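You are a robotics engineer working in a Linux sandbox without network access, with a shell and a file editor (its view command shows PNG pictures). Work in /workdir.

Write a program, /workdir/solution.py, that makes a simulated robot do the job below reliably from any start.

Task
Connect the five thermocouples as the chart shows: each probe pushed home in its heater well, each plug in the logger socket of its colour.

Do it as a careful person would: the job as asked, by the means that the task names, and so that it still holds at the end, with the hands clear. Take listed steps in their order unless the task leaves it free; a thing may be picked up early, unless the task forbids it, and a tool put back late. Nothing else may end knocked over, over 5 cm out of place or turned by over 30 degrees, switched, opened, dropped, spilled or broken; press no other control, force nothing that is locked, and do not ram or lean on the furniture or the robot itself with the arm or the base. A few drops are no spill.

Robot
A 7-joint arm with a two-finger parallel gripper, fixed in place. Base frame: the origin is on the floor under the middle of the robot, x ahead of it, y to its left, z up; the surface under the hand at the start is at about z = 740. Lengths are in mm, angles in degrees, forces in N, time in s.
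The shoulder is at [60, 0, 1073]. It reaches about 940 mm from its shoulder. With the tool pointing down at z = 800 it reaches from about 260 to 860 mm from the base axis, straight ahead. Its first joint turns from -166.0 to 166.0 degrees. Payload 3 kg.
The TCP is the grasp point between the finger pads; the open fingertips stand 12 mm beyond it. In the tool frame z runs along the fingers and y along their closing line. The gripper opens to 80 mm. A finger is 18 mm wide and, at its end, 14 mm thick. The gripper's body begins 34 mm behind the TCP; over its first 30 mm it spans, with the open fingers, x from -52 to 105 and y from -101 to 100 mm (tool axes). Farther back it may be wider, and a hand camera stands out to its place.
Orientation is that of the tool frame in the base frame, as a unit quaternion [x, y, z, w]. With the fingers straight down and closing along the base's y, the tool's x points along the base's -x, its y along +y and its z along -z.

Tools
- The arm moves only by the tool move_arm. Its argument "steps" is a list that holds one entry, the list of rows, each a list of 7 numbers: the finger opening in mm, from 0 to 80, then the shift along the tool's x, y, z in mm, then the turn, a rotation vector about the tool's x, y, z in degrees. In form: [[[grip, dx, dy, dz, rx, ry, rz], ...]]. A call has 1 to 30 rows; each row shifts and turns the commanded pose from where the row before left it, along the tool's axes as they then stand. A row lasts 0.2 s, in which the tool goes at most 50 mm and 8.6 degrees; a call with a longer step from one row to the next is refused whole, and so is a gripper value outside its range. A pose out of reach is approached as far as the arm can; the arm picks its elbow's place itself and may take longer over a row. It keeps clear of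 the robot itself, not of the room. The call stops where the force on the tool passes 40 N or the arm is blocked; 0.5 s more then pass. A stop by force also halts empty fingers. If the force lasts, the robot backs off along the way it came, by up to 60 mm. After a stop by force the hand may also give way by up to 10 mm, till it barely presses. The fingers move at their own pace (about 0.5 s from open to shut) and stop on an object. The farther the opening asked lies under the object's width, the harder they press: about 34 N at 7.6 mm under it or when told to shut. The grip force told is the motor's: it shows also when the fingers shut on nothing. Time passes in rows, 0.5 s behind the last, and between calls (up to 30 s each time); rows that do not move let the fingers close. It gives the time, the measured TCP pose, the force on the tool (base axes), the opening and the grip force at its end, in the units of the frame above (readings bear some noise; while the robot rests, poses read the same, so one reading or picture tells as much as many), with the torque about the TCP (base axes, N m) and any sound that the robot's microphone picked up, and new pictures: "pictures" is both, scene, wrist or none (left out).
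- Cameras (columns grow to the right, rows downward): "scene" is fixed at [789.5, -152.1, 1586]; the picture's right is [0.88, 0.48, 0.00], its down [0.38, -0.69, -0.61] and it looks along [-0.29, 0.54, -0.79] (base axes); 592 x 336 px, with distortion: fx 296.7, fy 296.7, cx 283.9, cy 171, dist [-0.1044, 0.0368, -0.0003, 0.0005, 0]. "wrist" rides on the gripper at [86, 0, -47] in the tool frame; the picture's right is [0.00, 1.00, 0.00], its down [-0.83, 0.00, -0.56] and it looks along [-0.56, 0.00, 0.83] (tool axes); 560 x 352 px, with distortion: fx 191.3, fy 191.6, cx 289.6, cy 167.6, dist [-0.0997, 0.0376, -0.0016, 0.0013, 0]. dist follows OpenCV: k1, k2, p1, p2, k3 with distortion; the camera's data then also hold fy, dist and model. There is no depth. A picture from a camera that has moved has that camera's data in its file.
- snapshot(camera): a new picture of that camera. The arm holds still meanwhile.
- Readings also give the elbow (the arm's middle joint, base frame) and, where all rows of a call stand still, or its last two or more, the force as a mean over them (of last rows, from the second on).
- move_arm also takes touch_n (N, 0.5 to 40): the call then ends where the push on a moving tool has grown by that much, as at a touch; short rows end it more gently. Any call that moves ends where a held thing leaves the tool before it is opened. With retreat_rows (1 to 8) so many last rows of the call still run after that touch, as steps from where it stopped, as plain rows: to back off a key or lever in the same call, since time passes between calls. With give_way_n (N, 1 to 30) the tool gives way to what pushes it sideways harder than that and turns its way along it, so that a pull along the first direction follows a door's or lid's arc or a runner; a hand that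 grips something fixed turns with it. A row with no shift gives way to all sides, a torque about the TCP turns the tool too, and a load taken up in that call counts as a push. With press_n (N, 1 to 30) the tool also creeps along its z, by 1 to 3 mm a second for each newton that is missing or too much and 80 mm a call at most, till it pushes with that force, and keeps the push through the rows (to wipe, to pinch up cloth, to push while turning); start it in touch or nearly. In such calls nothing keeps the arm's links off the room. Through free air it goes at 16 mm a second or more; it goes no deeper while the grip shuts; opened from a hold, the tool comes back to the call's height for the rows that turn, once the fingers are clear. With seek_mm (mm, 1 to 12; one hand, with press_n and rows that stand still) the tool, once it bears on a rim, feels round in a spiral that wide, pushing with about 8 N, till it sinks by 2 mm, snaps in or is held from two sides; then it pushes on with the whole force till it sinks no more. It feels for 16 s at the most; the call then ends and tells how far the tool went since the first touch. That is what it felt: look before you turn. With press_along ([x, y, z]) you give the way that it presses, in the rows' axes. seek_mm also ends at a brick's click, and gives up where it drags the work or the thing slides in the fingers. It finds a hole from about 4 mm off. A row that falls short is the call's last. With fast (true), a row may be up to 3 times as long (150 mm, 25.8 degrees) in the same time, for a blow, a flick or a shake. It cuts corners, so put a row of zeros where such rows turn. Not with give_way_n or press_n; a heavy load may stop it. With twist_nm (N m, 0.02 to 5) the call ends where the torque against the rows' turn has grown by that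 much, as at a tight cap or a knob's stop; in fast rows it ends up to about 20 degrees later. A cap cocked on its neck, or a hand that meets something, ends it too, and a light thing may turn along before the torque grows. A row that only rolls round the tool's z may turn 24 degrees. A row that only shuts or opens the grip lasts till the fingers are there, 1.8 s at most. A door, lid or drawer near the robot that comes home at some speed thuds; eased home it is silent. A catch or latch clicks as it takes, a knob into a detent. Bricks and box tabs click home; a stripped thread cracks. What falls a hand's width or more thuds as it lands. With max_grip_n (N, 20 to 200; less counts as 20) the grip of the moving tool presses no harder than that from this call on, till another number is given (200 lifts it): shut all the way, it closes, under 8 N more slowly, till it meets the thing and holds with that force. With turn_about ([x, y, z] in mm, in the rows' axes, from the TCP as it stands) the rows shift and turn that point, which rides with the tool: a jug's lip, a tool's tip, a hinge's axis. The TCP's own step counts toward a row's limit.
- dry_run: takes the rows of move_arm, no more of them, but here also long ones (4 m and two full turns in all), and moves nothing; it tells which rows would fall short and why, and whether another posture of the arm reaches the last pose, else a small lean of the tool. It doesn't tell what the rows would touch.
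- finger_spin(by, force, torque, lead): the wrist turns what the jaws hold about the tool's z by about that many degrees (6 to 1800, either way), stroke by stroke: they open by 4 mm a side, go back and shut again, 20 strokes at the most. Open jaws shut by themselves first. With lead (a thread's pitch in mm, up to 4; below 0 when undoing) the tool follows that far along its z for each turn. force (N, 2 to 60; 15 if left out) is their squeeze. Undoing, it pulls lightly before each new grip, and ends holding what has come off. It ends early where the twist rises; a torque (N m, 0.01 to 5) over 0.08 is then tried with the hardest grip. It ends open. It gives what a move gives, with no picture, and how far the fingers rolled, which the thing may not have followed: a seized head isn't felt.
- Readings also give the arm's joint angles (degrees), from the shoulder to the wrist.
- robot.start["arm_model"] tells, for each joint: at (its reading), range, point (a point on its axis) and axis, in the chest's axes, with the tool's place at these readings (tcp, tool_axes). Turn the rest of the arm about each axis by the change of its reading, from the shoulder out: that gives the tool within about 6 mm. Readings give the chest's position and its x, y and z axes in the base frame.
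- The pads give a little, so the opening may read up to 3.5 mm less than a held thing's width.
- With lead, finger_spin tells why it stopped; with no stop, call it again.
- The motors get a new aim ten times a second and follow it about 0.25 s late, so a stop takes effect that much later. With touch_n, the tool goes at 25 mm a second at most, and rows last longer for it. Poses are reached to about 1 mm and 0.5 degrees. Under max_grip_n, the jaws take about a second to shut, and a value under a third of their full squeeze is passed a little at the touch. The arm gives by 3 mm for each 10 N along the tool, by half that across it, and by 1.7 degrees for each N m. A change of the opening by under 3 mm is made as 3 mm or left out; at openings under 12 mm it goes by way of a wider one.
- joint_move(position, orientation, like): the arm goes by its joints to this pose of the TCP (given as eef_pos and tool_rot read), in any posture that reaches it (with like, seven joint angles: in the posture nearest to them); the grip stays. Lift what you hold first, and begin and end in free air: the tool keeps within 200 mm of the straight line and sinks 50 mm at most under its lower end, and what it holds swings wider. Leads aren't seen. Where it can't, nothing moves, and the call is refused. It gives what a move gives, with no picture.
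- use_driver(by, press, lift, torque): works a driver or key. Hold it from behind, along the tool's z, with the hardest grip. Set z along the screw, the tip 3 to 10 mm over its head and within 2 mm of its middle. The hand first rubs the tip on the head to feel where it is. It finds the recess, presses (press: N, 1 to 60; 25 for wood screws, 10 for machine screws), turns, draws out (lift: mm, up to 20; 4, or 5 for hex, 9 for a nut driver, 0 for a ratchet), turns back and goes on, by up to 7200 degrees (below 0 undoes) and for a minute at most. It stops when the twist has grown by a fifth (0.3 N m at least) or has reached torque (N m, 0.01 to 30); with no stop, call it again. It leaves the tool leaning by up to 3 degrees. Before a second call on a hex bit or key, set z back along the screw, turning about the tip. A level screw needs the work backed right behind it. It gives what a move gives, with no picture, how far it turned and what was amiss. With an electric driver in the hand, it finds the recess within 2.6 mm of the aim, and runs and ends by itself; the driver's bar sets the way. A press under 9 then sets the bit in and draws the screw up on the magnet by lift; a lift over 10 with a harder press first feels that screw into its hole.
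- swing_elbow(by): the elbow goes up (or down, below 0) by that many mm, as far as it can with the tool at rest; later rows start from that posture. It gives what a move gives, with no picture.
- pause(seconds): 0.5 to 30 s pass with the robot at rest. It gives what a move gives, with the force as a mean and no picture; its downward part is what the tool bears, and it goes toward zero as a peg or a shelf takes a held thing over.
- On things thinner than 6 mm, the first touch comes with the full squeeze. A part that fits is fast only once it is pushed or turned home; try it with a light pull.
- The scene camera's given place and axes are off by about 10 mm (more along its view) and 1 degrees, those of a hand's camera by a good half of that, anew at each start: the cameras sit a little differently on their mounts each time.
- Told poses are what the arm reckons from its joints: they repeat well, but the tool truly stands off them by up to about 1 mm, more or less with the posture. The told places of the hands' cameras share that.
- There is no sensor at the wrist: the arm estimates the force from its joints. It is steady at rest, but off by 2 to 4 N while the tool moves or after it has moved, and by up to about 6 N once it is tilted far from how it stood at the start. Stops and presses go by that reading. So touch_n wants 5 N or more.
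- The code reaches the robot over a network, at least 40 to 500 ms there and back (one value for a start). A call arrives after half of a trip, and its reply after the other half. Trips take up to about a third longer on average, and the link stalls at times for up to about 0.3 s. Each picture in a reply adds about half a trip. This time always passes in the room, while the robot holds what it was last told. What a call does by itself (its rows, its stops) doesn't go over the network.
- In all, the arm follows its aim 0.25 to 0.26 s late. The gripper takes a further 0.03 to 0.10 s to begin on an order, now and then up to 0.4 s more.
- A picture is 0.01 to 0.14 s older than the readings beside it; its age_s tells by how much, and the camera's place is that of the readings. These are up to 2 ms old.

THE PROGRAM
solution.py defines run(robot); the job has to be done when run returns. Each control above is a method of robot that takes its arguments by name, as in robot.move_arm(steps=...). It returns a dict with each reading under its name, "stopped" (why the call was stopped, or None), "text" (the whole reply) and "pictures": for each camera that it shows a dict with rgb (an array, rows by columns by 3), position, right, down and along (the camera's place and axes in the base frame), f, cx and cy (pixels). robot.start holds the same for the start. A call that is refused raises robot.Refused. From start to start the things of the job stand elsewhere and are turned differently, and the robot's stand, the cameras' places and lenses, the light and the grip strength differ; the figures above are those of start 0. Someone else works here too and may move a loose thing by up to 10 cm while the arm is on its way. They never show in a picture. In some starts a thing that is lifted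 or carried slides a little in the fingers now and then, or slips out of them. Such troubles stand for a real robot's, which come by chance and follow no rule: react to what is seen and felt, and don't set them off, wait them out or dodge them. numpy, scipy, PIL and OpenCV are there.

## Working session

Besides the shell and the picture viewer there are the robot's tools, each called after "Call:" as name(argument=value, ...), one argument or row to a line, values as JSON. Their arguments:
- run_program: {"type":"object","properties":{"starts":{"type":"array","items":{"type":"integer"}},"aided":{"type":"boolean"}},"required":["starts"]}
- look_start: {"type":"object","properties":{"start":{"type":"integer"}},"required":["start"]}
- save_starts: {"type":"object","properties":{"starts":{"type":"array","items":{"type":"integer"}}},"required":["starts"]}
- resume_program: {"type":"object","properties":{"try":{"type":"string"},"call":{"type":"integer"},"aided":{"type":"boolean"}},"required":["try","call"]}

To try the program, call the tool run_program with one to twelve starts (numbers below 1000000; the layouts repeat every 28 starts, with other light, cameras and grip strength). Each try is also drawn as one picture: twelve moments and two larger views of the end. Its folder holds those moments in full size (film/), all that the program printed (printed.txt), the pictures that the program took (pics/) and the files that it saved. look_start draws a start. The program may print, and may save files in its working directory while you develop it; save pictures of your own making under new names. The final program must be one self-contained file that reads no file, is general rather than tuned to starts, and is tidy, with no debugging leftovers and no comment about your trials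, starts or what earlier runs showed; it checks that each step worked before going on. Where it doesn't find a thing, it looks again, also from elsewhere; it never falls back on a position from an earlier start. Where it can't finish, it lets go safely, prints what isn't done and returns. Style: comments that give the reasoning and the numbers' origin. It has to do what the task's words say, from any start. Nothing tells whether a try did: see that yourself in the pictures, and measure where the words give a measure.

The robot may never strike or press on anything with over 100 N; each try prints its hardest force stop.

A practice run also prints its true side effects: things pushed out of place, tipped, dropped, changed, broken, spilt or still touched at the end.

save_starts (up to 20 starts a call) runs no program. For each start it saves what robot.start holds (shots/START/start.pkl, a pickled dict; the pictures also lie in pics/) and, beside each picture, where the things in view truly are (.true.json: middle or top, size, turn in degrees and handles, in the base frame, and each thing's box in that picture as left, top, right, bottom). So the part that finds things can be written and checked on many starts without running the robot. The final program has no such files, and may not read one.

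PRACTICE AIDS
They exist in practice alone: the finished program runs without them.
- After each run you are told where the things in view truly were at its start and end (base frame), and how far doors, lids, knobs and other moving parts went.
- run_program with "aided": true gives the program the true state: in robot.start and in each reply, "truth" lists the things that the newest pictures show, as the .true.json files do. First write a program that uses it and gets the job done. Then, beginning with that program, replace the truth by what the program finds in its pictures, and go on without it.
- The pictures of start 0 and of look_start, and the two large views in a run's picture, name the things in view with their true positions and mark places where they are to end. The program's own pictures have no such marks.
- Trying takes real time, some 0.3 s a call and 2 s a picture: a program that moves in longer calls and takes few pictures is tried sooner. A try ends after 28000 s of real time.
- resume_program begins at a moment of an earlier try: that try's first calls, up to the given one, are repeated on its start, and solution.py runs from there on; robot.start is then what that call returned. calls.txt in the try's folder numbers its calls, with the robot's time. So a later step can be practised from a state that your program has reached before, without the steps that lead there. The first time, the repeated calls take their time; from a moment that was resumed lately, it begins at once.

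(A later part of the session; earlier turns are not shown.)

```bash
cd /workdir; cat src/50_plan.py
```

```text
# ---------------------------------------------------------------- planning

HOVER = 55.0          # the last look is taken from this far above a grasp
LOOP_HEIGHT = 88.0         # the cables of seated probes arch up to 80 mm above the heater
PROBE_LEAN = 45.0
CORNER = (-70.0, 190.0)    # where a plug passes the logger's corner, in its frame
SWEEP_GAP = 40.0       # a cable that is drawn along bows out by about this much
PEEL_HEIGHT = 250.0    # lifts a lead's loop off the table, but not its other end
TOW_HEIGHT = 8.0       # fingers that draw a cable pass over other cables
NUDGE = 60.0           # takes a part from the logger's wall to where the hand fits


class Grasp:
    """A tool pose, the opening to come down with, and the width of the catch."""

    def __init__(self, pose, opening, width):
        self.pose, self.opening, self.width = pose, opening, width

    def moved(self, pose):
        return Grasp(pose, self.opening, self.width)

    def resembles(self, other):
        change = self.pose.inverse() @ other.pose
        return np.linalg.norm(change.p) < 3 and np.linalg.norm(turn_vector(change.R)) < 7

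    def raised(self, by):
        return self.pose.shifted(UP * by), winding(self.pose)


def as_held(part, tool):
    """A part with its pose in the tool frame, once the closing pads have
    centred it and squared it up."""
    lying = tool.inverse() @ part.pose
    if abs(lying.y[1]) < 0.7:
        return Part(part.colour, part.shape, lying)
    along = unit(lying.x * [1, 0, 1])
    across = np.array([0, 1.0 if part.shape is PROBE else np.sign(lying.y[1]), 0])
    return Part(part.colour, part.shape,
                Pose(lying.p * [1, 0, 1], np.stack([along, across, np.cross(along, across)], 1)))


def fingertips_at(point, axes, height):
    """The tool pose whose lowest fingertip edge is at this height over point."""
    drop = FINGER_TIP * abs(axes[2, 2]) + FINGER_HALF_WIDTH * abs(axes[2, 0])
    ahead = axes[:, 2] * [1, 1, 0] * FINGER_TIP / 2
    return Pose(point * [1, 1, 0] - ahead + UP * (height + drop), axes)


def floor_under(height):
    """The surface at about this height, not counting a cable or two on it.
    In mid-air it is put 3 mm lower, as a height is no surer than that."""
    for floor in TABLE_Z + np.array([0.0, LOGGER_SIZE[2], WELL_HEIGHT]):
        if abs(height - floor) < 8:
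            return floor
    return max(height - 3, TABLE_Z)


def underside(part, ahead=0.0):
    return floor_under(part.pose.at(ahead, 0, 0)[2] - np.abs(part.pose.R[2, 1:]) @ part.shape.half[1:])


def working_grasps(part):
    """Grasps from which a part can go straight into its seat, best first.

    A plug is taken across its width with the camera behind it. A probe has to
    be tipped upright, and the hand fits neither flat on the table nor flat
    over the logger: so it leans half of the way when it takes the probe, and
    the other half at the well. The camera is then on the tip's side."""
    azimuth, floor, width = azimuth_of(part.pose.x), underside(part), 2 * part.shape.half[1]
    if part.shape is PLUG:
        # At 5 mm up the fingers pass over cables that lie beside the plug.
        for lean, gap, opening in itertools.product((0, 20), (1.5, 5.0), (39, 33)):
            yield Grasp(fingertips_at(part.pose.at(-1, 0, 0), tool_axes(azimuth, lean), floor + gap), opening, width)
    else:
        for skew, opening in itertools.product((0, 8, -8), (28, 22)):
            axes = tool_axes(azimuth + skew + 180, PROBE_LEAN, azimuth + skew)
            yield Grasp(fingertips_at(part.pose.p, axes, floor + 0.8), opening + abs(skew) / 4, width)


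def moving_grasps(part):
    """Grasps that are good enough to put a part somewhere else."""
    outward, azimuth = azimuth_of(part.pose.p - SHOULDER), azimuth_of(part.pose.x)
    length, width, _ = 2 * part.shape.half

    def across(skews, leans, places=(0,)):
        for gap, skew, lean, ahead, back in itertools.product((1.0, 4.0), skews, leans, places, (0, 180)):
            heading = azimuth + skew + back
            axes = tool_axes(heading, lean, heading if abs(wrap(heading - outward)) < 90 else heading + 180)
            yield Grasp(fingertips_at(part.pose.at(ahead, 0, 0), axes, underside(part, ahead) + gap),
                        width + 10 + abs(skew) / 2.2, width)

    yield from across((0,) if part.shape is PLUG else (0, 15, -15, 30, -30), (0, 25))
    # Beside the equipment the hand only fits lengthwise. It then takes the end
    # faces just above the nose and the relief; leaning, it gets a whole corner of a plug.
    for lean, toward, heading in itertools.product((20, 32, 10, 2), (90, -90), (90, -90)):
        axes = tool_axes(azimuth + heading, lean, azimuth + toward)
        above, downhill = RELIEF_RADIUS, 0.0
        if part.shape is PLUG:
            above = max(above, PIN_GAP / 2 * np.sin(np.radians(lean)) + PIN_RADIUS)
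            downhill = -6 * np.sign(axes[2, 0])
        yield Grasp(Pose(part.pose.p + axes @ [downhill, 0, -FINGER_TIP - above - 0.4], axes), length + 8, length)
    yield from across((0, 15, -15), (10, 30, 38))
    # A part that leans on something may offer no more than one end.
    yield from across((0, 15, -15, 30, -30), (0, 20, -20, 38, -38), (0.4 * length, -0.4 * length))


class Room:
    """What the hand has to keep clear of, and the plans that follow from it."""

    def __init__(self, bench):
        self.bench = bench
        self.fixed = list(fixtures(bench).values())
        self.loose, self.seated = {}, {}       # Parts by (colour, shape)
        self.origins = {}                      # from where each part was last carried to its seat
        self.snagged = set()
        self.laid = {}                         # the places where each part has been put down

    def seat(self, colour, shape):
        """The part as it sits when it is home."""
        if shape is PLUG:
            logger, middle = self.bench.logger, SOCKET_HOLES[self.bench.socket_of[colour]].mean(0)
            pose = Pose(logger.to_world(middle) - logger.x * shape.half[0], logger.R)
        else:
            heater, well = self.bench.heater, WELLS[self.bench.well_of[colour]]
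            pose = Pose(heater.to_world(well) + UP * shape.half[0], heater.R @ turn([0, 90, 0]))
        return Part(colour, shape, pose)

    def note_seated(self, seat):
        self.seated[seat.key] = seat
        self.loose.pop(seat.key, None)

    def solids(self, but=None):
        """The first 25 mm of cable on a seated part are too stiff to push aside."""
        loose, seated = ([part for part in parts.values() if but is None or part.key != but.key]
                         for parts in (self.loose, self.seated))
        return (self.fixed + [part.box(25.0) for part in seated]
                + [box for part in loose for box in (part.box(), part.nose_box())])

    def neighbours(self, part):
        """The loose parts that leave no room for a finger beside it."""
        def spine(other):
            return other.pose.p + np.outer(span(-other.shape.half[0], other.shape.half[0] + other.shape.nose, 4),
                                           other.pose.x)

        return [other for other in self.loose.values() if other.key != part.key
                and part.box().distance(spine(other)).min() < other.shape.half[1] + 10]

    def fits(self, pose, opening, solids, margin=6.0, finger_margin=1.0, load=()):
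        body = pose.to_world(HAND_POINTS)
        fingers = pose.to_world(np.concatenate([finger_points(opening), np.reshape(load, (-1, 3))]))
        return body[:, 2].min() > TABLE_Z + 5 and all(
            box.distance(pose.p) > 300 or (box.distance(fingers).min() > finger_margin
                                           and box.distance(body).min() > margin) for box in solids)

    def allows(self, grasp, solids, spare=0.0):
        return (in_reach(grasp.pose, 10 + 2 * spare)
                and self.fits(grasp.pose, grasp.opening, solids, 6 + spare, 1 + spare / 2))

    def uncluttered(self, grasp, scene, colour, body=None):
        """True if the fingers would catch nothing besides what they go for."""
        pose, half_width = grasp.pose, grasp.width / 2
        tips = pose.to_world([[-FINGER_HALF_WIDTH, 0, FINGER_TIP], [FINGER_HALF_WIDTH, 0, FINGER_TIP]])
        lowest = tips[:, 2].min()
        middle = tips[tips[:, 2] < lowest + 4].mean(0)
        along = unit(np.cross(pose.y, UP))
        ys = span(-grasp.opening / 2 - 14, grasp.opening / 2 + 14, 1.5)
        floor = grid(middle * [1, 1, 0] + UP * (floor_under(lowest - 4) + CABLE_RADIUS),
                     pose.y, along, ys, span(-11, 11, 1.5))
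        others = [name for name in COLOURS if name != colour]
        checks = [(name, floor[:, abs(ys) < half_width - 2.5] + UP * 13) for name in others if name != "black"]
        if lowest - floor[0, 0, 2] < CABLE_RADIUS + 0.4:
            # A part's own shadow and side reach some 4 mm beyond it.
            checks += [(name, floor[:, abs(ys) > half_width + (4.5 if name in (colour, "black") else 0)])
                       for name in COLOURS]
        return all((scene.looks(name, points, beside=body if name == colour else None) > 0.33).sum() < 4
                   for name, points in checks if points.size)

    def clutter(self, scene, colours):
        """The points of the table that leads of these colours lie on."""
        logger = self.bench.logger
        top = grid(logger.at(0, 0, CABLE_RADIUS), logger.x, logger.y,
                   span(TABLE_EDGE, 260, 2.5), span(-560, 560, 2.5))
        return np.concatenate([top[scene.looks(name, top) > 0.33] for name in colours] + [[SHOULDER]])

    def grasps(self, choices, part, scene=None):
        """The choices that fit; with a scene, only those clear of cables."""
        solids = self.solids(part)
        return (grasp for grasp in choices(part)
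                if self.allows(grasp, solids) and self.fits(grasp.pose, grasp.width, solids)
                and (scene is None or self.uncluttered(grasp, scene, part.colour, part.box())))

    def handy(self, part, solids):
        """True if a part left here can be taken even if it settles a bit off."""
        place = self.bench.logger.to_local(part.pose.p)
        nose = self.bench.logger.to_local(part.pose.at(part.shape.half[0] + part.shape.nose, 0, 0))
        return place[0] > TABLE_EDGE + 55 and nose[0] > TABLE_EDGE and all(
            self.allows(next(working_grasps(Part(part.colour, part.shape, part.pose @ upright(np.zeros(3), yaw)))),
                        solids, 10) for yaw in (0, 12, -12))

    def side(self, point):
        """1 to the left of the logger's middle, -1 to the right."""
        return 1 if self.bench.logger.to_local(point)[1] > 0 else -1

    def unplugged(self):
        return [colour for colour in COLOURS if (colour, PLUG) not in self.seated]

    def swept(self):
        """Points of the table that cables have yet to be drawn across: those
        of leads at the back are pulled tight round the logger's corner."""
        logger, points = self.bench.logger, [SHOULDER[None]]
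        for probe in filter(None, (self.loose.get((colour, PROBE)) for colour in self.unplugged())):
            if logger.to_local(probe.tail)[0] > LOGGER_SIZE[0]:
                leg = probe.pose.p - np.outer(span(-50, CABLE_LENGTH / 2, 15), probe.pose.x)
                points += [leg + t * (logger.at(u, self.side(probe.tail) * v, 0) - leg)
                           for u, v in itertools.product((0, CORNER[0]), (LOGGER_SIZE[1] / 2, CORNER[1]))
                           for t in span(0, 1, 0.05)]
        return cKDTree(np.concatenate(points))

    def resting_places(self, part, scene):
        """Free places to lay a part where it is handy, the cheapest first.
        Costs are in mm of carrying."""
        logger, solids, swept = self.bench.logger, self.solids(part), self.swept()
        key = (part.colour, PROBE if part.shape is PLUG else PLUG)
        anchor = (self.seated.get(key) or self.loose.get(key) or part).tail
        # A probe's cable goes along with it; half of a plug's stays where it lies.
        clutter = cKDTree(self.clutter(scene, [c for c in COLOURS if c != part.colour or part.shape is PLUG]))
        places = grid(logger.at(0, 0, part.shape.half[2]), logger.x, logger.y,
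                      span(-120, 160, 20), span(-440, 440, 20)).reshape(-1, 3)
        carried = np.linalg.norm(places - part.pose.p, axis=1)
        if part.shape is PLUG:
            extra = 0.3 * np.linalg.norm(places - logger.at(-70, 0, 0), axis=1)
        else:
            # Its cable should not come to lie on a lead that has yet to be moved.
            later, bend = cKDTree(self.clutter(scene, self.unplugged())), anchor - 50 * logger.x
            extra = 200 * np.any([later.query(places + t * (bend - places))[0] < 12 for t in span(0, 1, 0.07)], 0)
            # One that got lost on its way goes back to its own side, not across the other cables.
            extra += 400 * (self.side(self.origins.get(part.key, part.pose.p)) * logger.to_local(places)[:, 1] < 0)
        # Where it has been laid before it was not handy after all, or its cable drew it away.
        for place in self.laid.get(part.key, []):
            extra += 120 * (np.linalg.norm(places - place, axis=1) < 65)
        choices = []
        for change in span(-180, 165, 15):
            way = level(azimuth_of(part.pose.x) + change)
            reach = np.linalg.norm(places - 60 * way - anchor, axis=1)
            gap = np.min([clutter.query(places + k * way)[0] for k in (-15, 0, 15)]
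                         + [box.distance(places + k * way) for box in solids for k in (-25, 0, 40)], 0)
            cost = carried + extra + abs(change) + 10 * np.maximum(38 - gap, 0)
            if part.shape is PROBE:
                # Spare cable bulges out behind the probe, and should stay on the table.
                bulge = logger.to_local(places - 60 * way)[:, 0] - (CABLE_LENGTH - 90 - reach) / 2
                cost += (2 * np.maximum(TABLE_EDGE - bulge, 0)
                         + 4 * sum(np.maximum(SWEEP_GAP - swept.query(places + k * way)[0], 0) for k in (0, 55)))
            choices += [(cost[i], i, change)
                        for i in np.flatnonzero((gap > 16) & (reach < CABLE_LENGTH - 90) & (carried > 35))]
        for _, i, change in sorted(choices):
            laid = Part(part.colour, part.shape, upright(places[i], azimuth_of(part.pose.x) + change))
            if self.handy(laid, solids):
                yield laid, change

    def pinches(self, colour, cable, seen, scene):
        """(index, grasp) for points of a traced cable, from its start on."""
        solids = self.solids()
        for i in range(3, len(cable) - 2, 2):
            point, along = cable[i], cable[i + 2] - cable[i - 2]
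            if (seen[i - 1:i + 2].min() < 0.25 or self.bench.logger.to_local(point)[0] < TABLE_EDGE + 8
                    or point[2] > cable[0, 2] + 15):
                continue
            for skew, back in itertools.product((0, 25, -25), (180, 0)):
                axes = tool_axes(azimuth_of(along) + back + skew)
                grasp = Grasp(fingertips_at(point, axes, max(TABLE_Z, point[2] - 9)), 15 + abs(skew) / 3,
                              2 * CABLE_RADIUS + 0.5 + abs(skew) / 2.5)
                if self.allows(grasp, solids) and self.uncluttered(grasp, scene, colour):
                    yield i, grasp
                    break

    def tows(self, part, scene):
        """(grasp, pull, outcome) that draw a part by its cable, the most promising
        first. The pulls are nearly straight, as a cable drawn sideways springs back."""
        cable, seen = scene.cable(part)
        solids, logger, start = self.solids(part), self.bench.logger, part.pose.p
        clutter, width = cKDTree(self.clutter(scene, set(COLOURS) - {part.colour})), part.shape.half[1]
        least, plans = max(40, part.free + 20) if part.covered else 40, []
        for i, grasp in list(self.pinches(part.colour, cable, seen, scene))[:16:2]:
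            for veer, length in itertools.product(span(-30, 30, 10), span(40, 180, 20)):
                pull = length * level(azimuth_of(cable[i] - start) + veer)
                way = (cable[i] + pull - start) * [1, 1, 0]
                travel = np.linalg.norm(way) - TRACE_STEP * i - np.linalg.norm(part.tail - start)
                track = start + np.outer(span(0, travel, 5), unit(way))
                if (travel > least and logger.to_local(track[-1])[0] > TABLE_EDGE + 70
                        and logger.to_local(start + way)[0] > TABLE_EDGE - 20):
                    # In mm of pulling: what scrapes along the equipment, runs over other
                    # leads or ends near them; a far pinch makes the outcome less sure.
                    scrape = np.maximum(width + 5 - np.min([box.distance(track) for box in self.fixed], 0), 0)
                    gaps = clutter.query(track)[0]
                    cost = (length + 2 * (i + abs(veer)) + 2 * scrape.sum() + 8 * (gaps < width).sum()
                            + 8 * max(30 - gaps[-1], 0))
                    laid = Part(part.colour, part.shape, upright(
                        track[-1] * [1, 1, 0] + UP * (TABLE_Z + part.shape.half[2]), azimuth_of(-way)))
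                    # Needing a second tow is as bad as 250 mm more.
                    plans += [(cost + 250 * (not final), final, grasp, pull, laid) for final in (True, False)]
        for _, final, grasp, pull, laid in sorted(plans, key=lambda plan: plan[0]):
            if (not final or any(self.allows(g, self.fixed, 6) for g in moving_grasps(laid))) and all(
                    self.allows(grasp.moved(grasp.pose.shifted(UP * TOW_HEIGHT + t * pull)), solids)
                    for t in span(0, 1, 0.125)):
                yield grasp, pull, laid

    def nudges(self, part):
        """(grasp, push) for shut fingers to shove a part with, those first that
        gain the most room. At 4 mm up they pass over cables, but not under a tip."""
        solids, own, facing = self.solids(part), (part.box(), part.nose_box()), azimuth_of(self.bench.logger.x)
        half, plans = part.shape.half[0], []
        for ahead, azimuth in itertools.product(span(5 - half, half + part.shape.nose - 10, 12), span(0, 345, 15)):
            point, way = part.pose.at(ahead, 0, 0), level(facing + azimuth)
            gaps = np.min([box.distance(point + np.outer(span(0, NUDGE, 10), way)) for box in solids], 0)
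            if gaps.min() > min(gaps[0] - 1, 15):
                # Pushed far from its middle, a part turns more than it goes.
                plans.append((0.3 * abs(ahead) - gaps[-1], point, way))
        for _, point, way in sorted(plans, key=lambda plan: plan[0]):
            for back, lean, heading in itertools.product((20, 30, 40), (0, 20, -20), (0, 90, -90, 45, -45)):
                start = fingertips_at(point - back * way, tool_axes(facing + heading, lean), underside(part) + 4)
                if self.fits(start, 0, own, finger_margin=2) and all(
                        self.allows(Grasp(start.shifted(k * way), 0, 0), solids) for k in span(0, back + NUDGE, 8)):
                    yield Grasp(start, 0, 0), (back + NUDGE) * way
                    break

    def route(self, start, goal, opening, held=None):
        """A path between two (pose, heading): up, across and down, as low as
        clears everything. The hand turns upright, so that the ends of its
        body cannot dip under a cable."""
        (first, facing), (last, heading) = start, goal
        solids = self.solids(held)
        load = () if held is None else held.pose.to_world(
            np.r_[held.shape.corners, [[held.shape.half[0] + held.shape.nose, 0, 0]]])
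        # A plug goes round the logger's corner, so that its cable stays on the table.
        (u, v, _), (_, bound, _) = self.bench.logger.to_local([first.p, last.p])
        corner = self.bench.logger.at(CORNER[0], np.clip(v, -CORNER[1], CORNER[1]), 0)
        rounding = held is not None and held.shape is PLUG and u > CORNER[0] and abs(bound) < min(abs(v), CORNER[1])
        places = np.array([first.p] + [corner] * bool(rounding) + [last.p]) * [1, 1, 0]
        covered = np.cumsum(np.r_[0, np.linalg.norm(np.diff(places, axis=0), axis=1) + 1e-3])
        headings = facing + (heading - facing) * covered / covered[-1]
        lowest = max(first.p[2], last.p[2])
        for height in span(lowest, max(lowest, TABLE_Z + 340), 15):
            stops = places + UP * height
            if held is not None:
                # Rising at a slant keeps the cable slack.
                stops[0] += min(0.7 * (height - first.p[2]), covered[1] / 2) * unit(places[1] - places[0])
            path = [upright_stop(p, h) for p, h in zip(stops, headings)]
            if abs(heading - facing) < 25:
                path[0], path[-1] = (Pose(stops[0], first.R), facing), (Pose(stops[-1], last.R), heading)
            path.append(goal)
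            if all(self.fits(p, opening, solids, *((14, 14) if p.p[2] > height - 1 else (4, 1)), load)
                   for p, _ in list(along_path(start, path, 20, 10))[1:]):
                return path
        raise Trouble("there is no free way for the hand")

    def may_hook(self, colour, point):
        """A probe that comes straight from behind the logger's face draws its
        cable under the outermost plug; True if it would then be too short."""
        logger = self.bench.logger
        hook = logger.at(0, self.side(point) * (2 * SOCKET_PITCH + PLUG.half[1]), SOCKET_HEIGHT)
        ends = np.array([self.seat(colour, PLUG).tail, self.seat(colour, PROBE).tail + UP * (PROBE.nose + 14)])
        # Three bends take up some 60 mm.
        return logger.to_local(point)[0] > 55 and np.linalg.norm(ends - hook, axis=1).sum() > CABLE_LENGTH - 60

    def delivery(self, start, held):
        """The path that brings a lifted part to just before its seat."""
        logger, seat, side = self.bench.logger, self.seat(*held.key), self.side(start[0].p)
        before = (seat.pose @ held.pose.inverse()).shifted(-seat.pose.x * (held.shape.nose + 20))
        if held.shape is PROBE:
            before = before.shifted(-logger.x * 50 + UP * (LOOP_HEIGHT - 20))
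        path = self.route(start, (before, winding(before)), 2 * held.shape.half[1], held)
        if held.shape is PROBE and (held.key in self.snagged or self.may_hook(held.colour, start[0].p)):
            # An arc of 300 mm about its plug lifts the whole cable, in front of the other plugs.
            plug = self.seat(held.colour, PLUG).tail
            low, high = (upright_stop(plug + logger.R @ place, start[1] + share * (winding(before) - start[1]))
                         for place, share in (((-65, side * 250, 160), 0.35), ((-85, side * 80, 275), 0.7)))
            return self.route(start, low, 2 * held.shape.half[1], held) + [high] + path[-2:]
        earlier = [part for (colour, _), part in self.loose.items() if colour not in self.unplugged()]
        if held.shape is PLUG and (held.key in self.snagged or side in [self.side(part.pose.p) for part in earlier]):
            # Drawn along the table, the loop would catch on the leads before it.
            # So it is peeled off the table first, and laid down on top of them.
            for i, height in enumerate((PEEL_HEIGHT, PEEL_HEIGHT / 2)[:len(path) - 2]):
                pose, heading = path[i]
                path[i] = pose.shifted(UP * max(TABLE_Z + height - pose.p[2], 0)), heading
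        return path
```

```bash
cd /workdir; cat src/40_leads.py
```

```text
# ---------------------------------------------------------------- the leads

class Shape:
    """The coloured body of a plug or probe. Its frame lies in its middle,
    with x toward the metal nose (pins or tip) and the cable at the other end."""

    def __init__(self, name, half, nose, outline):
        self.name, self.half, self.nose = name, np.array(half), nose
        self.corners = np.array(outline, float)


RELIEF, RELIEF_RADIUS, PIN_RADIUS = 8.0, 3.5, 2.0
CABLE_RADIUS, CABLE_LENGTH = 1.75, 400.0
# Sizes from hand-camera pictures; the edges are rounded by about a millimetre.
PLUG = Shape("plug", (17.0, 12.5, 6.5), 15.0,
             [np.multiply(signs, np.array([16.2, 11.7, 5.7]) + 0.8 * face)
              for signs in itertools.product((1, -1), repeat=3) for face in np.eye(3)])
PROBE = Shape("probe", (22.5, 7.0, 7.0), 36.0,
              [(end * x, r * np.cos(a), r * np.sin(a)) for end in (1, -1)
               for x, r in ((22.5, 6.2), (21.7, 7.0)) for a in np.radians(np.arange(0, 360, 15))])

# The top of a plug bears a + and the thermocouple type that goes with its
# colour: (white or dark ink, strokes), in mm with the pins pointing up.
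PLUS = [[(-9, -8), (-1, -8)], [(-5, -12), (-5, -4)]]
LETTERS = {"black": (1, [[(-1, -1), (3, -1), (3, 8), (0, 10), (-4, 8)]]),
           "orange": (-1, [[(-4, 10), (-4, 0), (4, 10), (4, 0)]]),
           "yellow": (-1, [[(-4, -1), (-4, 10)], [(3, -1), (-2, 4), (4, 10)]]),
           "blue": (1, [[(-4, -1), (4, -1)], [(0, -1), (0, 10)]]),
           "purple": (1, [[(4, -1), (-4, -1), (-4, 10), (4, 10)], [(-4, 4.5), (3, 4.5)]])}
FREE_ENOUGH = 200.0
TRACE_STEP = 5.0


class Part:
    """A plug or probe as seen. match is 1 where its outline fits perfectly;
    free is the length from its nose on that no other lead lies on."""

    def __init__(self, colour, shape, pose, match=0.0):
        self.colour, self.shape, self.pose, self.match = colour, shape, pose, match
        self.free = FREE_ENOUGH

    @property
    def key(self):
        return self.colour, self.shape

    @property
    def covered(self):
        """A cable across a plug would ride along on it; off a probe's tip it slides."""
        return self.shape is PLUG and self.free < PLUG.nose + 2 * PLUG.half[0]

    @property
    def tilt(self):
        return angle_between(self.pose.z, UP)

    @property
    def tail(self):
        return self.pose.at(-self.shape.half[0] - RELIEF, 0, 0)

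    def reversed(self):
        return Part(self.colour, self.shape, self.pose @ upright(np.zeros(3), 180), self.match)

    def box(self, cable=0.0):
        return Box(self.pose, -self.shape.half - [RELIEF + cable, 0, 0], self.shape.half)

    def nose_box(self):
        """The metal and the gap under it; it is some 4 mm a side narrower than the body."""
        (x, y, z), nose = self.shape.half, self.shape.nose
        return Box(self.pose, (x, 4 - y, -z), (x + nose, y - 4, PIN_RADIUS))


class Sight:
    """One hand-camera view, sorted into how much each pixel looks like each
    lead (0 to 1; NaN where the view cannot tell)."""

    def __init__(self, view, bench):
        self.view = view
        rows, columns = view.rgb.shape[:2]
        pixels = np.dstack(np.meshgrid(np.arange(columns), np.arange(rows))).astype(float)
        flat = (pixels - view.centre) / view.focal
        for _ in range(6):
            flat += 0.8 * (pixels - view.distorted(flat)) / view.focal
        eye, rays = view.pose.p, np.dstack([flat, np.ones((rows, columns))]) @ view.pose.R.T

        def shows(box, margin):
            return np.isfinite(box.depth(eye, rays, margin))

        on = {name: shows(box, 2.0) for name, box in fixtures(bench).items()}
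        inner = view.opening / 2
        hand = shows(Box(view.tool, (-30, -104, -100), (20, 104, -34)), 1.0)
        for side in (1, -1):
            hand |= shows(Box(view.tool, (-10, side * inner, -9), (10, side * (inner + 14), 12)), 1.0)
            hand |= shows(Box(view.tool, (-10, side * (inner + 4), -34), (10, side * (inner + 27), -6)), 1.0)
        ground = bench.logger.to_local(
            eye + rays * ((eye[2] - TABLE_Z) / np.maximum(-rays[..., 2:], 1e-3)))
        near = (ground[..., 0] < 380) & (np.abs(ground[..., 1]) < 640)
        table = near & (ground[..., 0] > TABLE_EDGE) & ~hand & ~np.any(list(on.values()), 0)

        # The grey top gives the white balance and, smoothed, the local light.
        if table.mean() > 0.08:
            bench.grey = np.median(view.rgb[table], 0)
        rgb = view.rgb / bench.grey
        hue, chroma = hue_and_chroma(rgb)
        grey, strength = rgb.mean(-1), chroma / (rgb.max(-1) + 0.15)
        bare = np.float32(table & (strength < 0.1) & (grey > 0.6))
        light = ((cv2.GaussianBlur(grey * bare, (0, 0), 14) + 1e-3)
                 / (cv2.GaussianBlur(bare, (0, 0), 14) + 1e-3))
        self.rgb = rgb
        # Black has a third of the top's brightness; shadows keep over three quarters.
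        self.looks = {name: np.clip((strength - 0.07) / (SATURATIONS[name] - 0.07), 0, 1)
                      * np.clip((HUE_RANGES[name] - np.abs(wrap(hue - middle))) / 4 + 0.5, 0, 1)
                      for name, middle in HUES.items()}
        self.looks["black"] = (np.clip((0.82 - grey / light) / 0.38, 0, 1)
                               * np.clip((0.3 - strength) / 0.12, 0, 1))
        for name, image in self.looks.items():
            y = (2 - bench.socket_of[name]) * SOCKET_PITCH
            patch = Box(bench.logger, (0, y - 18, SOCKET_HEIGHT - 11), (0, y + 18, SOCKET_HEIGHT + 11))
            hidden = ~table if name == "black" else (on["chart"] & ~on["heater"]) | shows(patch, 1.5)
            image[hidden | hand] = np.nan
            self.looks[name] = np.float32(image)

    def sample(self, colour, pixels):
        rows, columns = self.rgb.shape[:2]
        inside = ((pixels >= 0) & (pixels <= [columns - 1, rows - 1])).all(-1)
        return np.where(inside, self.view.sample(pixels, self.looks[colour]), np.nan)

    def outline(self, shape, pose):
        """Points on the body's outline (in its frame), their pixels and normals."""
        corners = self.view.pixels(pose.to_world(shape.corners))
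        ring = cv2.convexHull(np.float32(corners), returnPoints=False).ravel()
        ring = np.r_[ring, ring[0]]
        sides = np.diff(corners[ring], axis=0)
        lengths = np.linalg.norm(sides, axis=1) + 1e-6
        around = np.r_[0, np.cumsum(lengths)]
        stations = (np.arange(64) + 0.5) / 64 * around[-1]
        points = np.stack([np.interp(stations, around, c) for c in shape.corners[ring].T], 1)
        side = np.searchsorted(around, stations) - 1
        normals = sides[side, ::-1] * [1, -1] / lengths[side, None]
        return points, self.view.pixels(pose.to_world(points)), normals

    def edges(self, part, reach):
        """Where the part's colour ends, within reach pixels of its outline:
        the outline's points, the edge pixels, the normals and the contrasts."""
        points, pixels, normals = self.outline(part.shape, part.pose)
        offsets = np.arange(-reach - 2.5, reach + 2.6, 0.5)
        profile = self.sample(part.colour, pixels[:, None] + offsets[:, None] * normals[:, None])
        windows = np.lib.stride_tricks.sliding_window_view(profile, 11, axis=1)
        steps = (windows * np.repeat([0.25, 0, -0.25], [4, 3, 4])).sum(-1)
        best = np.nan_to_num(steps - 0.03 * np.abs(offsets[5:-5]), nan=-9).argmax(1)
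        each = np.arange(len(best))
        falls = np.clip(-np.diff(windows[each, best], axis=1), 0, None) ** 2 + 1e-6
        shift = offsets[5 + best] + falls @ np.arange(-2.25, 2.5, 0.5) / falls.sum(1)
        known = np.isfinite(steps[:, steps.shape[1] // 2])
        return (points[known], (pixels + shift[:, None] * normals)[known], normals[known],
                np.clip(steps[each, best][known], 0, 1))

    def probe_out(self, seat):
        """How far a probe stands out of its well, by its handle seen from the
        side; None if it is not there. Its colour is sampled on the spot, as it
        may be in the hand's shadow."""
        pose, (length, radius, _) = seat.pose, PROBE.half
        xs, ys = span(-13, 13, 0.25), span(-length - PROBE.nose - 9, length + 13, 0.25)
        across = unit(np.cross(pose.x, pose.p - self.view.pose.p))
        rgb = self.view.at(grid(pose.p, across, pose.x, xs, ys), self.rgb)
        own = np.median(rgb[abs(ys + 8) < 12][:, abs(xs) < 4], (0, 1))
        unlike = np.clip(np.linalg.norm(np.log((rgb + 0.17) / (own + 0.17)), axis=-1), 0, 1)

        def rise(first, last, most):
            """How well a stretch of the handle's outline matches, and how far above its place."""
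            x, y = np.meshgrid(span(-10, 10, 0.25), span(first, last, 0.25))
            relief = (abs(x) < RELIEF_RADIUS) & (y < 0)
            body = (abs(x) < radius) & (abs(y) < length) | relief & (seat.colour == "black")
            rows = (ys >= first - most) & (ys < last + 3.5)
            score, (row, _) = best_match(unlike[rows], cv2.GaussianBlur(np.float32(~body), (0, 0), 2))
            return score, float(y.mean() - ys[rows][row])

        score, out = rise(-length - 9, length + 9, PROBE.nose)
        if out < 6:
            # The top alone tells it more finely, as a cable under the foot has the handle's colour.
            score, out = rise(-length - 4, -length + 12, 8)
            out += 1      # the rounded edge makes the top look lower than it is
        return out if score > 0.55 and own.min() < 0.55 and out > -1.8 else None


def fit_part(sights, guess, slack, reaches):
    """Moves a part till its outline lies on the edges seen. slack is how far
    the guess may be off along and about its own axes."""
    slack = np.array(slack, float)
    part, v = Part(guess.colour, guess.shape, guess.pose), np.zeros(6)

    def moved(v):
        return guess.pose @ Pose(v[:3], turn(v[3:]))

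    for reach in reaches:
        found = [(sight.view, *sight.edges(part, reach)) for sight in sights]

        def misfit(v):
            pose = moved(v)
            return np.concatenate([((view.pixels(pose.to_world(points)) - edge) * normals).sum(1)
                                   for view, points, edge, normals, _ in found])

        contrast = np.concatenate([f[-1] for f in found])
        for _ in range(3):
            errors = misfit(v)
            slopes = np.stack([(misfit(v + 0.01 * d) - errors) / 0.01 for d in np.eye(6)], 1)
            weights = contrast ** 2 / (1 + (errors / (0.25 * reach + 0.2)) ** 2)
            v = v - np.linalg.solve(slopes.T * weights @ slopes + np.diag(slack ** -2),
                                    slopes.T @ (weights * errors) + v / slack ** 2)
        part.pose = moved(v)
    contrast = np.concatenate([sight.edges(part, 0.5)[-1] for sight in sights])
    # An outline that is mostly hidden proves little.
    part.match = float(contrast.sum() / max(len(contrast), 32 * min(len(sights), 3)))
    return part


class Scene:
    """The leads as several views taken together show them."""

    def __init__(self, sights, bench):
        self.sights, self.bench = sights, bench

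    def looks(self, colour, points, unknown=0.0, beside=None):
        """How much the points look like a lead in all views that show them
        (beside a box, if one is given). One view tells no depth, so above the
        table it takes two."""
        values = np.array([s.sample(colour, s.view.pixels(points)) for s in self.sights])
        if beside is not None:
            eyes = [s.view.pose.p for s in self.sights]
            values[np.isfinite([beside.depth(eye, points - eye, 2.0) for eye in eyes])] = np.nan
        count = np.isfinite(values).sum(0)
        mean = np.nansum(np.sqrt(np.abs(values)), 0) / np.maximum(count, 1)
        return np.where(count > (points[..., 2] > TABLE_Z + 9), mean ** 2, unknown)

    def spots(self, colour, shape, height):
        """Poses of the most likely bodies lying level at this height."""
        step, logger = 2.0, self.bench.logger
        plane = grid(logger.at(0, 0, height), logger.x, logger.y,
                     span(TABLE_EDGE - 20, 330, step), span(-620, 620, step))
        seen = np.float32(self.looks(colour, plane))
        x, y = np.meshgrid(*[step * np.arange(-16, 17)] * 2)
        yaws, scores = np.arange(0, 180, 10), []
        for yaw in yaws:
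            c, s, _ = level(yaw)
            beyond = np.maximum(abs(c * x + s * y) - shape.half[0], abs(c * y - s * x) - shape.half[1])
            # The middle of a plug is left out, as its letter is printed there.
            rim, around = (beyond < -0.5) & (beyond > -7.5), (beyond > 3) & (beyond < 7)
            scores.append(cv2.filter2D(seen, -1, np.float32(rim / rim.sum() - around / around.sum())))
        scores = np.array(scores)
        for _ in range(8):
            k, row, column = np.unravel_index(scores.argmax(), scores.shape)
            if scores[k, row, column] < 0.3:
                return
            yield upright(plane[row, column], azimuth_of(logger.x) + yaws[k])
            alike = np.abs(wrap(2 * (yaws - yaws[k]))) < 90
            scores[alike[:, None, None] & (np.linalg.norm(plane - plane[row, column], axis=-1) < 18)] = 0

    def fit(self, colour, shape, pose):
        roll = 2 if shape is PLUG else 0.01
        slack = (9, 9, 6, roll, 12 if pose.p[2] > TABLE_Z + 15 else 2, 20)
        part = fit_part(self.sights, Part(colour, shape, pose), slack, (4, 3, 2, 1.5))
        # Shading biases the height by up to 2.5 mm; what is that near the table lies on it.
        flat = upright(part.pose.p * [1, 1, 0] + UP * (TABLE_Z + shape.half[2]), azimuth_of(part.pose.x))
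        if abs(part.pose.p[2] - flat.p[2]) < 3 and part.tilt < 4:
            return fit_part(self.sights, Part(colour, shape, flat), (3, 3, 0.01, 0.01, 0.01, 3), (2, 1.5))
        for _ in range(2):
            part = fit_part(self.sights, part, (4, 4, 4, 3 * roll, 20, 6), (3, 2, 1.5))
        return part

    def find(self, colour, shape):
        """The part on the table, else on top of the equipment, else None."""
        other = PROBE if shape is PLUG else PLUG
        for floor in (0.0, LOGGER_SIZE[2], WELL_HEIGHT, 20.0, 41.0):
            spots = list(self.spots(colour, shape, floor + shape.half[2]))
            fits = [self.fit(colour, shape, pose) for pose in spots]
            if shape is PLUG:
                read = [(self.imprint(way), way) for part in fits if part.match > 0.35
                        for way in (part, part.reversed())]
                read = [(score + way.match, way) for score, way in read if score > MIN_IMPRINT]
                if read:
                    return max(read, key=lambda pair: pair[0])[1]
                on_edge = Pose(UP * (shape.half[1] - shape.half[2]), turn([90, 0, 0]))
                fits += [self.fit(colour, shape, pose @ on_edge) for pose in spots]
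            for part in sorted(fits, key=self.merit, reverse=True):
                if (self.merit(part) > MIN_MATCH and part.pose.p[2] > TABLE_Z + 2
                        and part.match > self.fit(colour, other, part.pose).match):
                    return max((part, part.reversed()), key=self.tail_evidence)
        return None

    def merit(self, part):
        """A mains cord with its shadow has the outline of a black probe, but is
        not black all across: real bodies are, to 0.85, and cords to under 0.5."""
        stripes = grid(part.pose.p, part.pose.x, np.cross(UP, part.pose.x), span(-15, 15, 3), span(-5, 5, 2.5))
        solid = self.looks("black", stripes, 0.5).mean(1).min() / 0.85 if part.colour == "black" else 1
        return part.match * min(solid, 1)

    def prints(self, plug, play):
        """(score, mm toward the cable) of a plug's print in the two best views."""
        ink, letter = LETTERS[plug.colour]
        template = ink * lettering(PLUS + letter, (55, 39), 2, 4)
        ys = span(-13.5 - play, 13.5 + play, 0.5)
        face = grid(plug.pose.at(0, 0, PLUG.half[2]), -plug.pose.y, -plug.pose.x, span(-11, 11, 0.5), ys)
        found = sorted(best_match(s.view.at(face).mean(-1), template) for s in self.sights)
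        return np.mean([(score, ys[row]) for score, (row, _) in found[-2:]], 0)

    def imprint(self, plug):
        """How well a plug's upper face shows its print where it should be."""
        return float(self.prints(plug, 1.5)[0])

    def plug_out(self, seat):
        """How far a plug stands out of its socket, or None if it is not there.
        Its print tells it best, and where cables hide that, its outline does.
        Both read a millimetre short on a plug that is home."""
        score, out = self.prints(seat, 8)
        if score > 0.55:
            return float(out + 1)
        seen = fit_part(self.sights, seat, (6, 0.3, 0.3, 0.01, 0.01, 0.3), (4, 2, 1.5))
        return float((seat.pose.p - seen.pose.p) @ seat.pose.x + 1) if seen.match > 0.25 else None

    def tail_evidence(self, part):
        """The body is the same both ways; the black strain relief and the
        cable behind it mark its back end."""
        relief = part.tail + part.pose.x * np.array([[2.0], [4.0]])
        return self.looks("black", relief, 0.4).mean() + self.follow(part, 60)[1].mean()

    def follow(self, part, length):
        """Traces the cable from a part step by step, keeping the 150 best
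        smooth curves. Returns the best one and how well each point is seen."""
        step, lowest = TRACE_STEP, TABLE_Z + CABLE_RADIUS
        bends = np.radians([(a, b) for a in (-30, -16, -7, 0, 7, 16, 30) for b in (-22, -8, 0, 8, 22)])
        paths, ways = part.tail[None, None], -part.pose.x[None]
        seen, totals = np.ones((1, 1)), np.zeros(1)
        for _ in range(int(length / step)):
            left = np.cross(UP + 1e-3, ways)
            left /= np.linalg.norm(left, axis=1, keepdims=True)
            turned = (ways[:, None] + bends[:, :1] * left[:, None]
                      + bends[:, 1:] * np.cross(ways, left)[:, None]).reshape(-1, 3)
            parent = np.repeat(np.arange(len(ways)), len(bends))
            ends = paths[parent, -1]
            turned[:, 2] = np.maximum(turned[:, 2], (lowest - ends[:, 2]) / step)
            turned /= np.linalg.norm(turned, axis=1, keepdims=True)
            ends = ends + step * turned
            looks = self.looks(part.colour, ends, 0.12)
            gain = (np.sqrt(looks) - 2.0 * (1 - (turned * ways[parent]).sum(1))
                    - 0.012 * np.minimum(ends[:, 2] - lowest, 6))
            order = np.argsort(-(totals[parent] + gain))
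            cells = np.round(np.c_[ends / 1.5, turned * 4][order]) @ (41.0 ** np.arange(6))
            keep = order[np.sort(np.unique(cells, return_index=True)[1])[:150]]
            paths = np.concatenate([paths[parent[keep]], ends[keep, None]], 1)
            seen = np.c_[seen[parent[keep]], looks[keep]]
            ways, totals = turned[keep], totals[parent[keep]] + gain[keep]
        return paths[0], seen[0]

    def cable(self, part):
        """The cable from a part, up to where 40 mm of it are not seen."""
        points, seen = self.follow(part, CABLE_LENGTH - 30)
        good = np.flatnonzero(seen > 0.2)
        gaps = np.flatnonzero(np.diff(good) > 8)
        last = good[gaps[0] if len(gaps) else -1]
        return points[:last + 1], seen[:last + 1]

    def free_length(self, part):
        """The length from the nose to the first lead that lies on top: at a
        crossing the upper colour is the one seen."""
        half, nose = part.shape.half, part.shape.nose
        xs = span(half[0] + nose, -half[0] - RELIEF, 1.0)
        ridge = part.pose.p + xs[:, None] * part.pose.x + UP * np.where(abs(xs) < half[0], half[2] + 2, 4)[:, None]
        cable, _ = self.follow(part, FREE_ENOUGH - len(xs))
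        stations = span(0, len(cable) - 1, 0.2)
        line = np.r_[ridge, np.stack([np.interp(stations, np.arange(len(cable)), c) for c in cable.T], 1) + UP]
        others = {name: self.looks(name, line) for name in COLOURS if name != part.colour}
        if "black" in others:
            others["black"][:len(xs) + 3] = 0      # print, relief and shadows are dark, too
        above = np.flatnonzero(np.max(list(others.values()), 0) > self.looks(part.colour, line) + 0.3)
        return float(above[0]) if len(above) else FREE_ENOUGH
```

```bash
cd /workdir; cat src/00_head.py src/35_room.py; cat dev/build.sh dev/dbg.py dev/sm.sh dev/tr.sh
```

```text
"""Connect five thermocouples: plugs into the logger, probes into the heater.

Lengths are in mm, angles in degrees, forces in N.
"""
import itertools

import cv2
import numpy as np
from scipy.optimize import least_squares, linear_sum_assignment
from scipy.spatial import cKDTree
from scipy.spatial.transform import Rotation

UP = np.array([0.0, 0.0, 1.0])

# From the robot's description.
TABLE_Z = 740.0
SHOULDER = np.array([60.0, 0.0, 1073.0])
CAMERA_IN_TOOL = np.array([86.0, 0.0, -47.0])
FINGER_TIP = 12.0          # the fingertips stand this far beyond the TCP
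FINGER_HALF_WIDTH = 9.0

# Sizes of the equipment, triangulated from hand-camera pictures.
LOGGER_SIZE = (77.0, 256.0, 58.0)      # depth, width, height
SOCKET_PITCH, SOCKET_HEIGHT, PIN_GAP = 47.0, 36.0, 11.1
WELL_PITCH, WELL_HEIGHT = 42.0, 88.3
WELLS_BEHIND_FACE = 136.0              # only centres the search for the wells
TABLE_EDGE = -180.0                    # the bench top ends this far before the logger
CHART_TILT = 28.0
CHART_ROWS = 211.0 - 39.5 * np.arange(5)          # up the board from its foot
CHART_LEAD, CHART_DIGIT, CHART_SOCKET = -143.0, -25.0, 119.0   # columns

# Hues of the lead colours once the grey bench is made neutral.
HUES = {"yellow": 48.0, "orange": 23.0, "blue": 214.0, "purple": 271.0}
HUE_RANGES = {"yellow": 13.0, "orange": 13.0, "blue": 17.0, "purple": 28.0}
SATURATIONS = {"yellow": 0.55, "orange": 0.55, "blue": 0.48, "purple": 0.36}
COLOURS = ("black",) + tuple(HUES)
MIN_MATCH = 0.5            # true outlines score 0.5 to 0.9
MIN_IMPRINT = 0.62         # a plug's print, read the right way round, scores more


class Trouble(Exception):
    """A step did not work; the caller looks again and tries another way."""


# ---------------------------------------------------------------- geometry

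def unit(v):
    return np.asarray(v, float) / (np.linalg.norm(v) + 1e-12)


def level(azimuth):
    """Horizontal unit vector."""
    a = np.radians(azimuth)
    return np.array([np.cos(a), np.sin(a), 0.0])


def azimuth_of(v):
    return float(np.degrees(np.arctan2(v[1], v[0])))


def wrap(angle):
    return (angle + 180.0) % 360.0 - 180.0


def turn(rotation_vector):
    return Rotation.from_rotvec(np.radians(rotation_vector)).as_matrix()


def turn_vector(matrix):
    return np.degrees(Rotation.from_matrix(matrix).as_rotvec())


def angle_between(a, b):
    return float(np.degrees(np.arccos(np.clip(unit(a) @ unit(b), -1, 1))))


def span(low, high, step):
    """Evenly spaced values from low to high, at most step apart."""
    return np.linspace(low, high, int(np.ceil(abs(high - low) / step - 1e-9)) + 1)


class Pose:
    """A frame: origin p, and its axes as the columns of R."""

    def __init__(self, p, R):
        self.p, self.R = np.array(p, float), np.array(R, float)

    def __matmul__(self, other):
        return Pose(self.p + self.R @ other.p, self.R @ other.R)

    def inverse(self):
        return Pose(-self.R.T @ self.p, self.R.T)

    def at(self, *local):
        return self.p + self.R @ np.array(local, float)

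    def to_world(self, points):
        return np.asarray(points, float) @ self.R.T + self.p

    def to_local(self, points):
        return (np.asarray(points, float) - self.p) @ self.R

    def shifted(self, by):
        return Pose(self.p + by, self.R)

    @property
    def x(self):
        return self.R[:, 0]

    @property
    def y(self):
        return self.R[:, 1]

    @property
    def z(self):
        return self.R[:, 2]


def upright(p, azimuth):
    """A frame with z up and x along the azimuth."""
    return Pose(p, turn(UP * azimuth))


def tool_axes(heading, lean=0.0, toward=None):
    """Fingers down and the camera looking along the heading; then the
    fingers are leaned toward an azimuth (the heading if none is given)."""
    toward = heading if toward is None else toward
    down = turn(UP * heading) @ np.diag([-1.0, 1.0, -1.0])
    return turn(level(toward - 90.0) * lean) @ down


def heading_and_lean(R):
    """Inverse of tool_axes; the lean comes as a rotation vector."""
    lean = unit(np.cross(-UP, R[:, 2])) * angle_between(-UP, R[:, 2])
    return azimuth_of(-(turn(-lean) @ R)[:, 0]), lean


def camera_pose(eye, heading, lean=0.0, toward=None):
    """The tool pose that puts the hand camera at eye."""
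    R = tool_axes(heading, lean, toward)
    return Pose(eye - R @ CAMERA_IN_TOOL, R)


# ---------------------------------------------------------------- room to move

class Box:
    """A solid between two corners in a frame."""

    def __init__(self, frame, low, high):
        low, high = np.array(low, float), np.array(high, float)
        self.pose = Pose(frame.to_world((low + high) / 2), frame.R)
        self.half = np.abs(high - low) / 2

    def distance(self, points):
        """From the surface; below 0 inside."""
        beyond = np.abs(self.pose.to_local(points)) - self.half
        return np.linalg.norm(np.maximum(beyond, 0), axis=-1) + np.minimum(beyond.max(-1), 0)

    def depth(self, eye, rays, margin=0.0):
        """How far each ray runs before it meets the box; inf if it misses."""
        start, way = self.pose.to_local(eye), rays @ self.pose.R + 1e-9
        near, far = -np.inf, np.inf
        for k in range(3):
            middle, half = -start[k] / way[..., k], (self.half[k] + margin) / np.abs(way[..., k])
            near, far = np.maximum(near, middle - half), np.minimum(far, middle + half)
        return np.where((near < far) & (far > 0), near, np.inf)


def fixtures(bench):
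    """The equipment as boxes."""
    depth, width, height = LOGGER_SIZE
    board = bench.chart @ Pose(np.zeros(3), turn([0, CHART_TILT, 0]))
    return {"logger": Box(bench.logger, (0, -width / 2, 0), (depth, width / 2, height)),
            "logger lugs": Box(bench.logger, (28, -152, 0), (54, 152, 5)),
            "cord outlet": Box(bench.logger, (depth, width / 2, 0), (depth + 42, width / 2 + 26, 8)),
            "heater base": Box(bench.heater, (-58, -129, 0), (51, 129, 42)),
            "heater lugs": Box(bench.heater, (-13, -152, 0), (13, 152, 5)),
            "heater": Box(bench.heater, (-39, -116, 0), (33, 116, WELL_HEIGHT)),
            "chart": Box(board, (-3, -215, 0), (110, 215, 305))}


def slab(xs, ys, z, step=11.0):
    return np.array([(x, y, z) for x in span(*xs, step) for y in span(*ys, step)])


def finger_points(opening):
    """The fingers in the tool frame; they thicken from 14 to 26 mm upward."""
    return np.concatenate([
        slab((-FINGER_HALF_WIDTH, FINGER_HALF_WIDTH), side * (opening / 2 + np.array([0, thick])), z, 7)
        for side in (1, -1) for z, thick in ((FINGER_TIP, 14), (3, 14), (-6, 15), (-20, 22), (-32, 26))])


# The rest of the hand in the tool frame, in slices: the described envelope,
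# filled in from scene pictures of the hand.
HAND_POINTS = np.concatenate(
    [slab((-half, half), (-102, 102), z)                                   # body
     for z, half in ((-34, 13), (-42, 20), (-56, 24), (-70, 26), (-85, 30), (-100, 32))]
    + [slab((-54, -25), (-21, 21), z) for z in (-44, -60, -75, -90)]       # cable box
    + [slab(xs, (-17, 17), z)                                              # camera
       for z, xs in ((-51, (98, 105)), (-61, (86, 110)), (-71, (72, 117)), (-88, (35, 95)))]
    + [slab((-50, 50), (-50, 50), z, 25) for z in (-125, -160, -200, -250)])   # wrist


def flange_of(pose):
    """From the shoulder to the flange. It lies 207 mm behind the TCP, and the
    wrist joint 88 mm beside it (from arm_model)."""
    return pose.at(0, 0, -207) - SHOULDER


def winding(pose):
    """The unwrapped heading of a pose. The last joint (-209 to 119 degrees)
    turns it from 111 to the right of outward to 201 to the left, with 8 to spare."""
    middle = azimuth_of(flange_of(pose)) + 21
    return middle + wrap(heading_and_lean(pose.R)[0] - middle)


def in_reach(pose, spare=20.0):
    """The stretched arm gets the wrist joint 715 mm from the shoulder. A hand
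    that leans far gets any heading, as the forearm then rolls with it."""
    flange = flange_of(pose)
    along = flange @ pose.z
    return (190 < np.hypot(along, np.linalg.norm(flange - along * pose.z) - 88) < 715 - spare
            and (winding(pose) > azimuth_of(flange) - 111 or angle_between(pose.z, -UP) > 40))


def upright_stop(place, heading):
    """The nearest (pose, heading) with the fingers down that the arm can take."""
    outward = azimuth_of(place - SHOULDER)
    heading = float(np.clip(heading, outward - 108, outward + 198))
    pose = Pose(place, tool_axes(heading))
    while not in_reach(pose) and (pose.p - SHOULDER) @ level(outward) > 400:
        pose = pose.shifted(-10 * level(outward))
    return pose, heading


#!/bin/sh
cd /workdir && cat src/*.py $@ dev/dbg.py > solution.py && python3 -m py_compile solution.py && rm -rf __pycache__


# ---- development wrapper: records every call
import pickle as _pk, time as _tm, traceback as _tb
class _Rec:
    def __init__(s, robot):
        s._r = robot; s.start = robot.start; s.Refused = robot.Refused; s.log = [('start', {}, robot.start)]; s.t0 = _tm.time()
    def __getattr__(s, name):
        f = getattr(s._r, name)
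        def call(**kw):
            t = _tm.time(); rep = f(**kw); s.log.append((name, kw, rep)); n = len(s.log) - 1
            o = {k: v for k, v in kw.items() if k != 'steps' and v != 'none'}
            if name == 'dry_run': s.lines.append('%d dry %s' % (n, rep['text'][:150]))
            elif 'eef_pos' in rep:
                s.lines.append('%d %s n=%d %s t=%.1f real=%.0f p=%s F=%s w=%.1f q=%s %s %s' % (n, name, len(kw.get('steps', [[]])[0]), o, rep['clock'], _tm.time() - s.t0, rep['eef_pos'], rep['wrist_force'], rep['gripper_width'], [int(q) for q in rep['joint angles']], rep.get('heard') or '', (rep['stopped'] or '')[:70]))
            return rep
        return call
    lines = []
_print = print
def print(*a):
    _Rec.lines.append('>> ' + ' '.join(str(x) for x in a))
debug = print
PICTURES, SPARE = "both", "none"
def truly(arm, part, held=False):
    """offset of the true part from this one, in its axes"""
    T = [t for t in (arm.reply.get('truth') or []) if part.shape.name in t['name']]
    if not T: return ''
    if held: part = Part(part.colour, part.shape, arm.pose @ part.pose)
    mid = part.pose.at((part.shape.nose - RELIEF) / 2, 0, 0)
    t = min(T, key=lambda t: np.linalg.norm(t['centre'] - mid))
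    return 'T%s y%s t%s' % (((t['centre'] - mid) @ part.pose.R).round().astype(int), t.get('yaw'), t.get('tilt'))
_run = run
def run(robot):
    rec = _Rec(robot)
    try:
        _run(rec)
    except Exception:
        _Rec.lines.append(_tb.format_exc()); _print('CRASH', _tb.format_exc()[-300:])
    finally:
        for _, _, rep in rec.log:
            for p in (rep.get('pictures') or {}).values():
                if 'rgb' in p: p['png'] = cv2.imencode('.png', p.pop('rgb'))[1]
        _pk.dump(rec.log, open('log.pkl', 'wb'))
        open('trace.txt', 'w').write('\n'.join(_Rec.lines) + '\n')
        _print((['']+[l for l in _Rec.lines if l.startswith('>>')])[-1][:200], 'real %.0f' % (_tm.time() - rec.t0))
#!/bin/sh
# short summary of a run: only steps and troubles
for d in /workdir/runs/$1*; do [ -n "$2" ] && [ "${d##*_start}" != "$2" ] && continue; printf "\n--- ${d##*/}"; awk '/^[0-9]+ /{n=$1} /^>>/{ if ($2=="entered") e++; else if ($2=="==") {sub(/ y[-0-9.]* t90/,""); sub(/ free 200.0/,""); printf "\n%d %s", n, substr($0,7,100)} else if ($2=="pushed") {printf " | e%d %s", e, ($NF=="snap")?"snap":"NOSNAP"; e=0} else if ($2=="out") printf " out %s",$3; else if ($2!="held" && $2!="hover" && $2!="outward" && $2!="inspect" && !($2=="well" && $5=="0")) printf " | %d %s", n, substr($0,4,90)}' $d/trace.txt | sed 's/  */ /g; s/\. / /g; s/\.\]/]/g; s/\[ /[/g; s/ T\[-*[012] -*[012] -*[012]\]//; s/\.0 / /g'; done; echo
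#!/bin/sh
# tr.sh RUN_DIR_PREFIX [from to] : prints only notes and stops, or a range of calls
f=/workdir/runs/$1/trace.txt
if [ -z "$2" ]; then awk '/^[0-9]+ /{n=$1} /^>>/{print n, substr($0,4,170)} /stopped|Error|Trouble/{ if ($0 !~ /changed by/ && $0 !~ /^>>/) print substr($0,1,230)}' $f
else awk -v a=$2 -v b=$3 '/^[0-9]+ /{n=$1} n>=a && n<=b' $f | sed "s/move_arm //; s/'pictures': //; s/ real=[0-9]*//" | cut -c1-200; fi
```

```bash
cd /workdir; df -h /workdir | tail -1; du -sh runs pics shots; dev/build.sh; wc -l solution.py
```

```text
/dev/vda        252G  2.2G   80G   3% /
563M	runs
4.0K	pics
48M	shots
2124 solution.py
```

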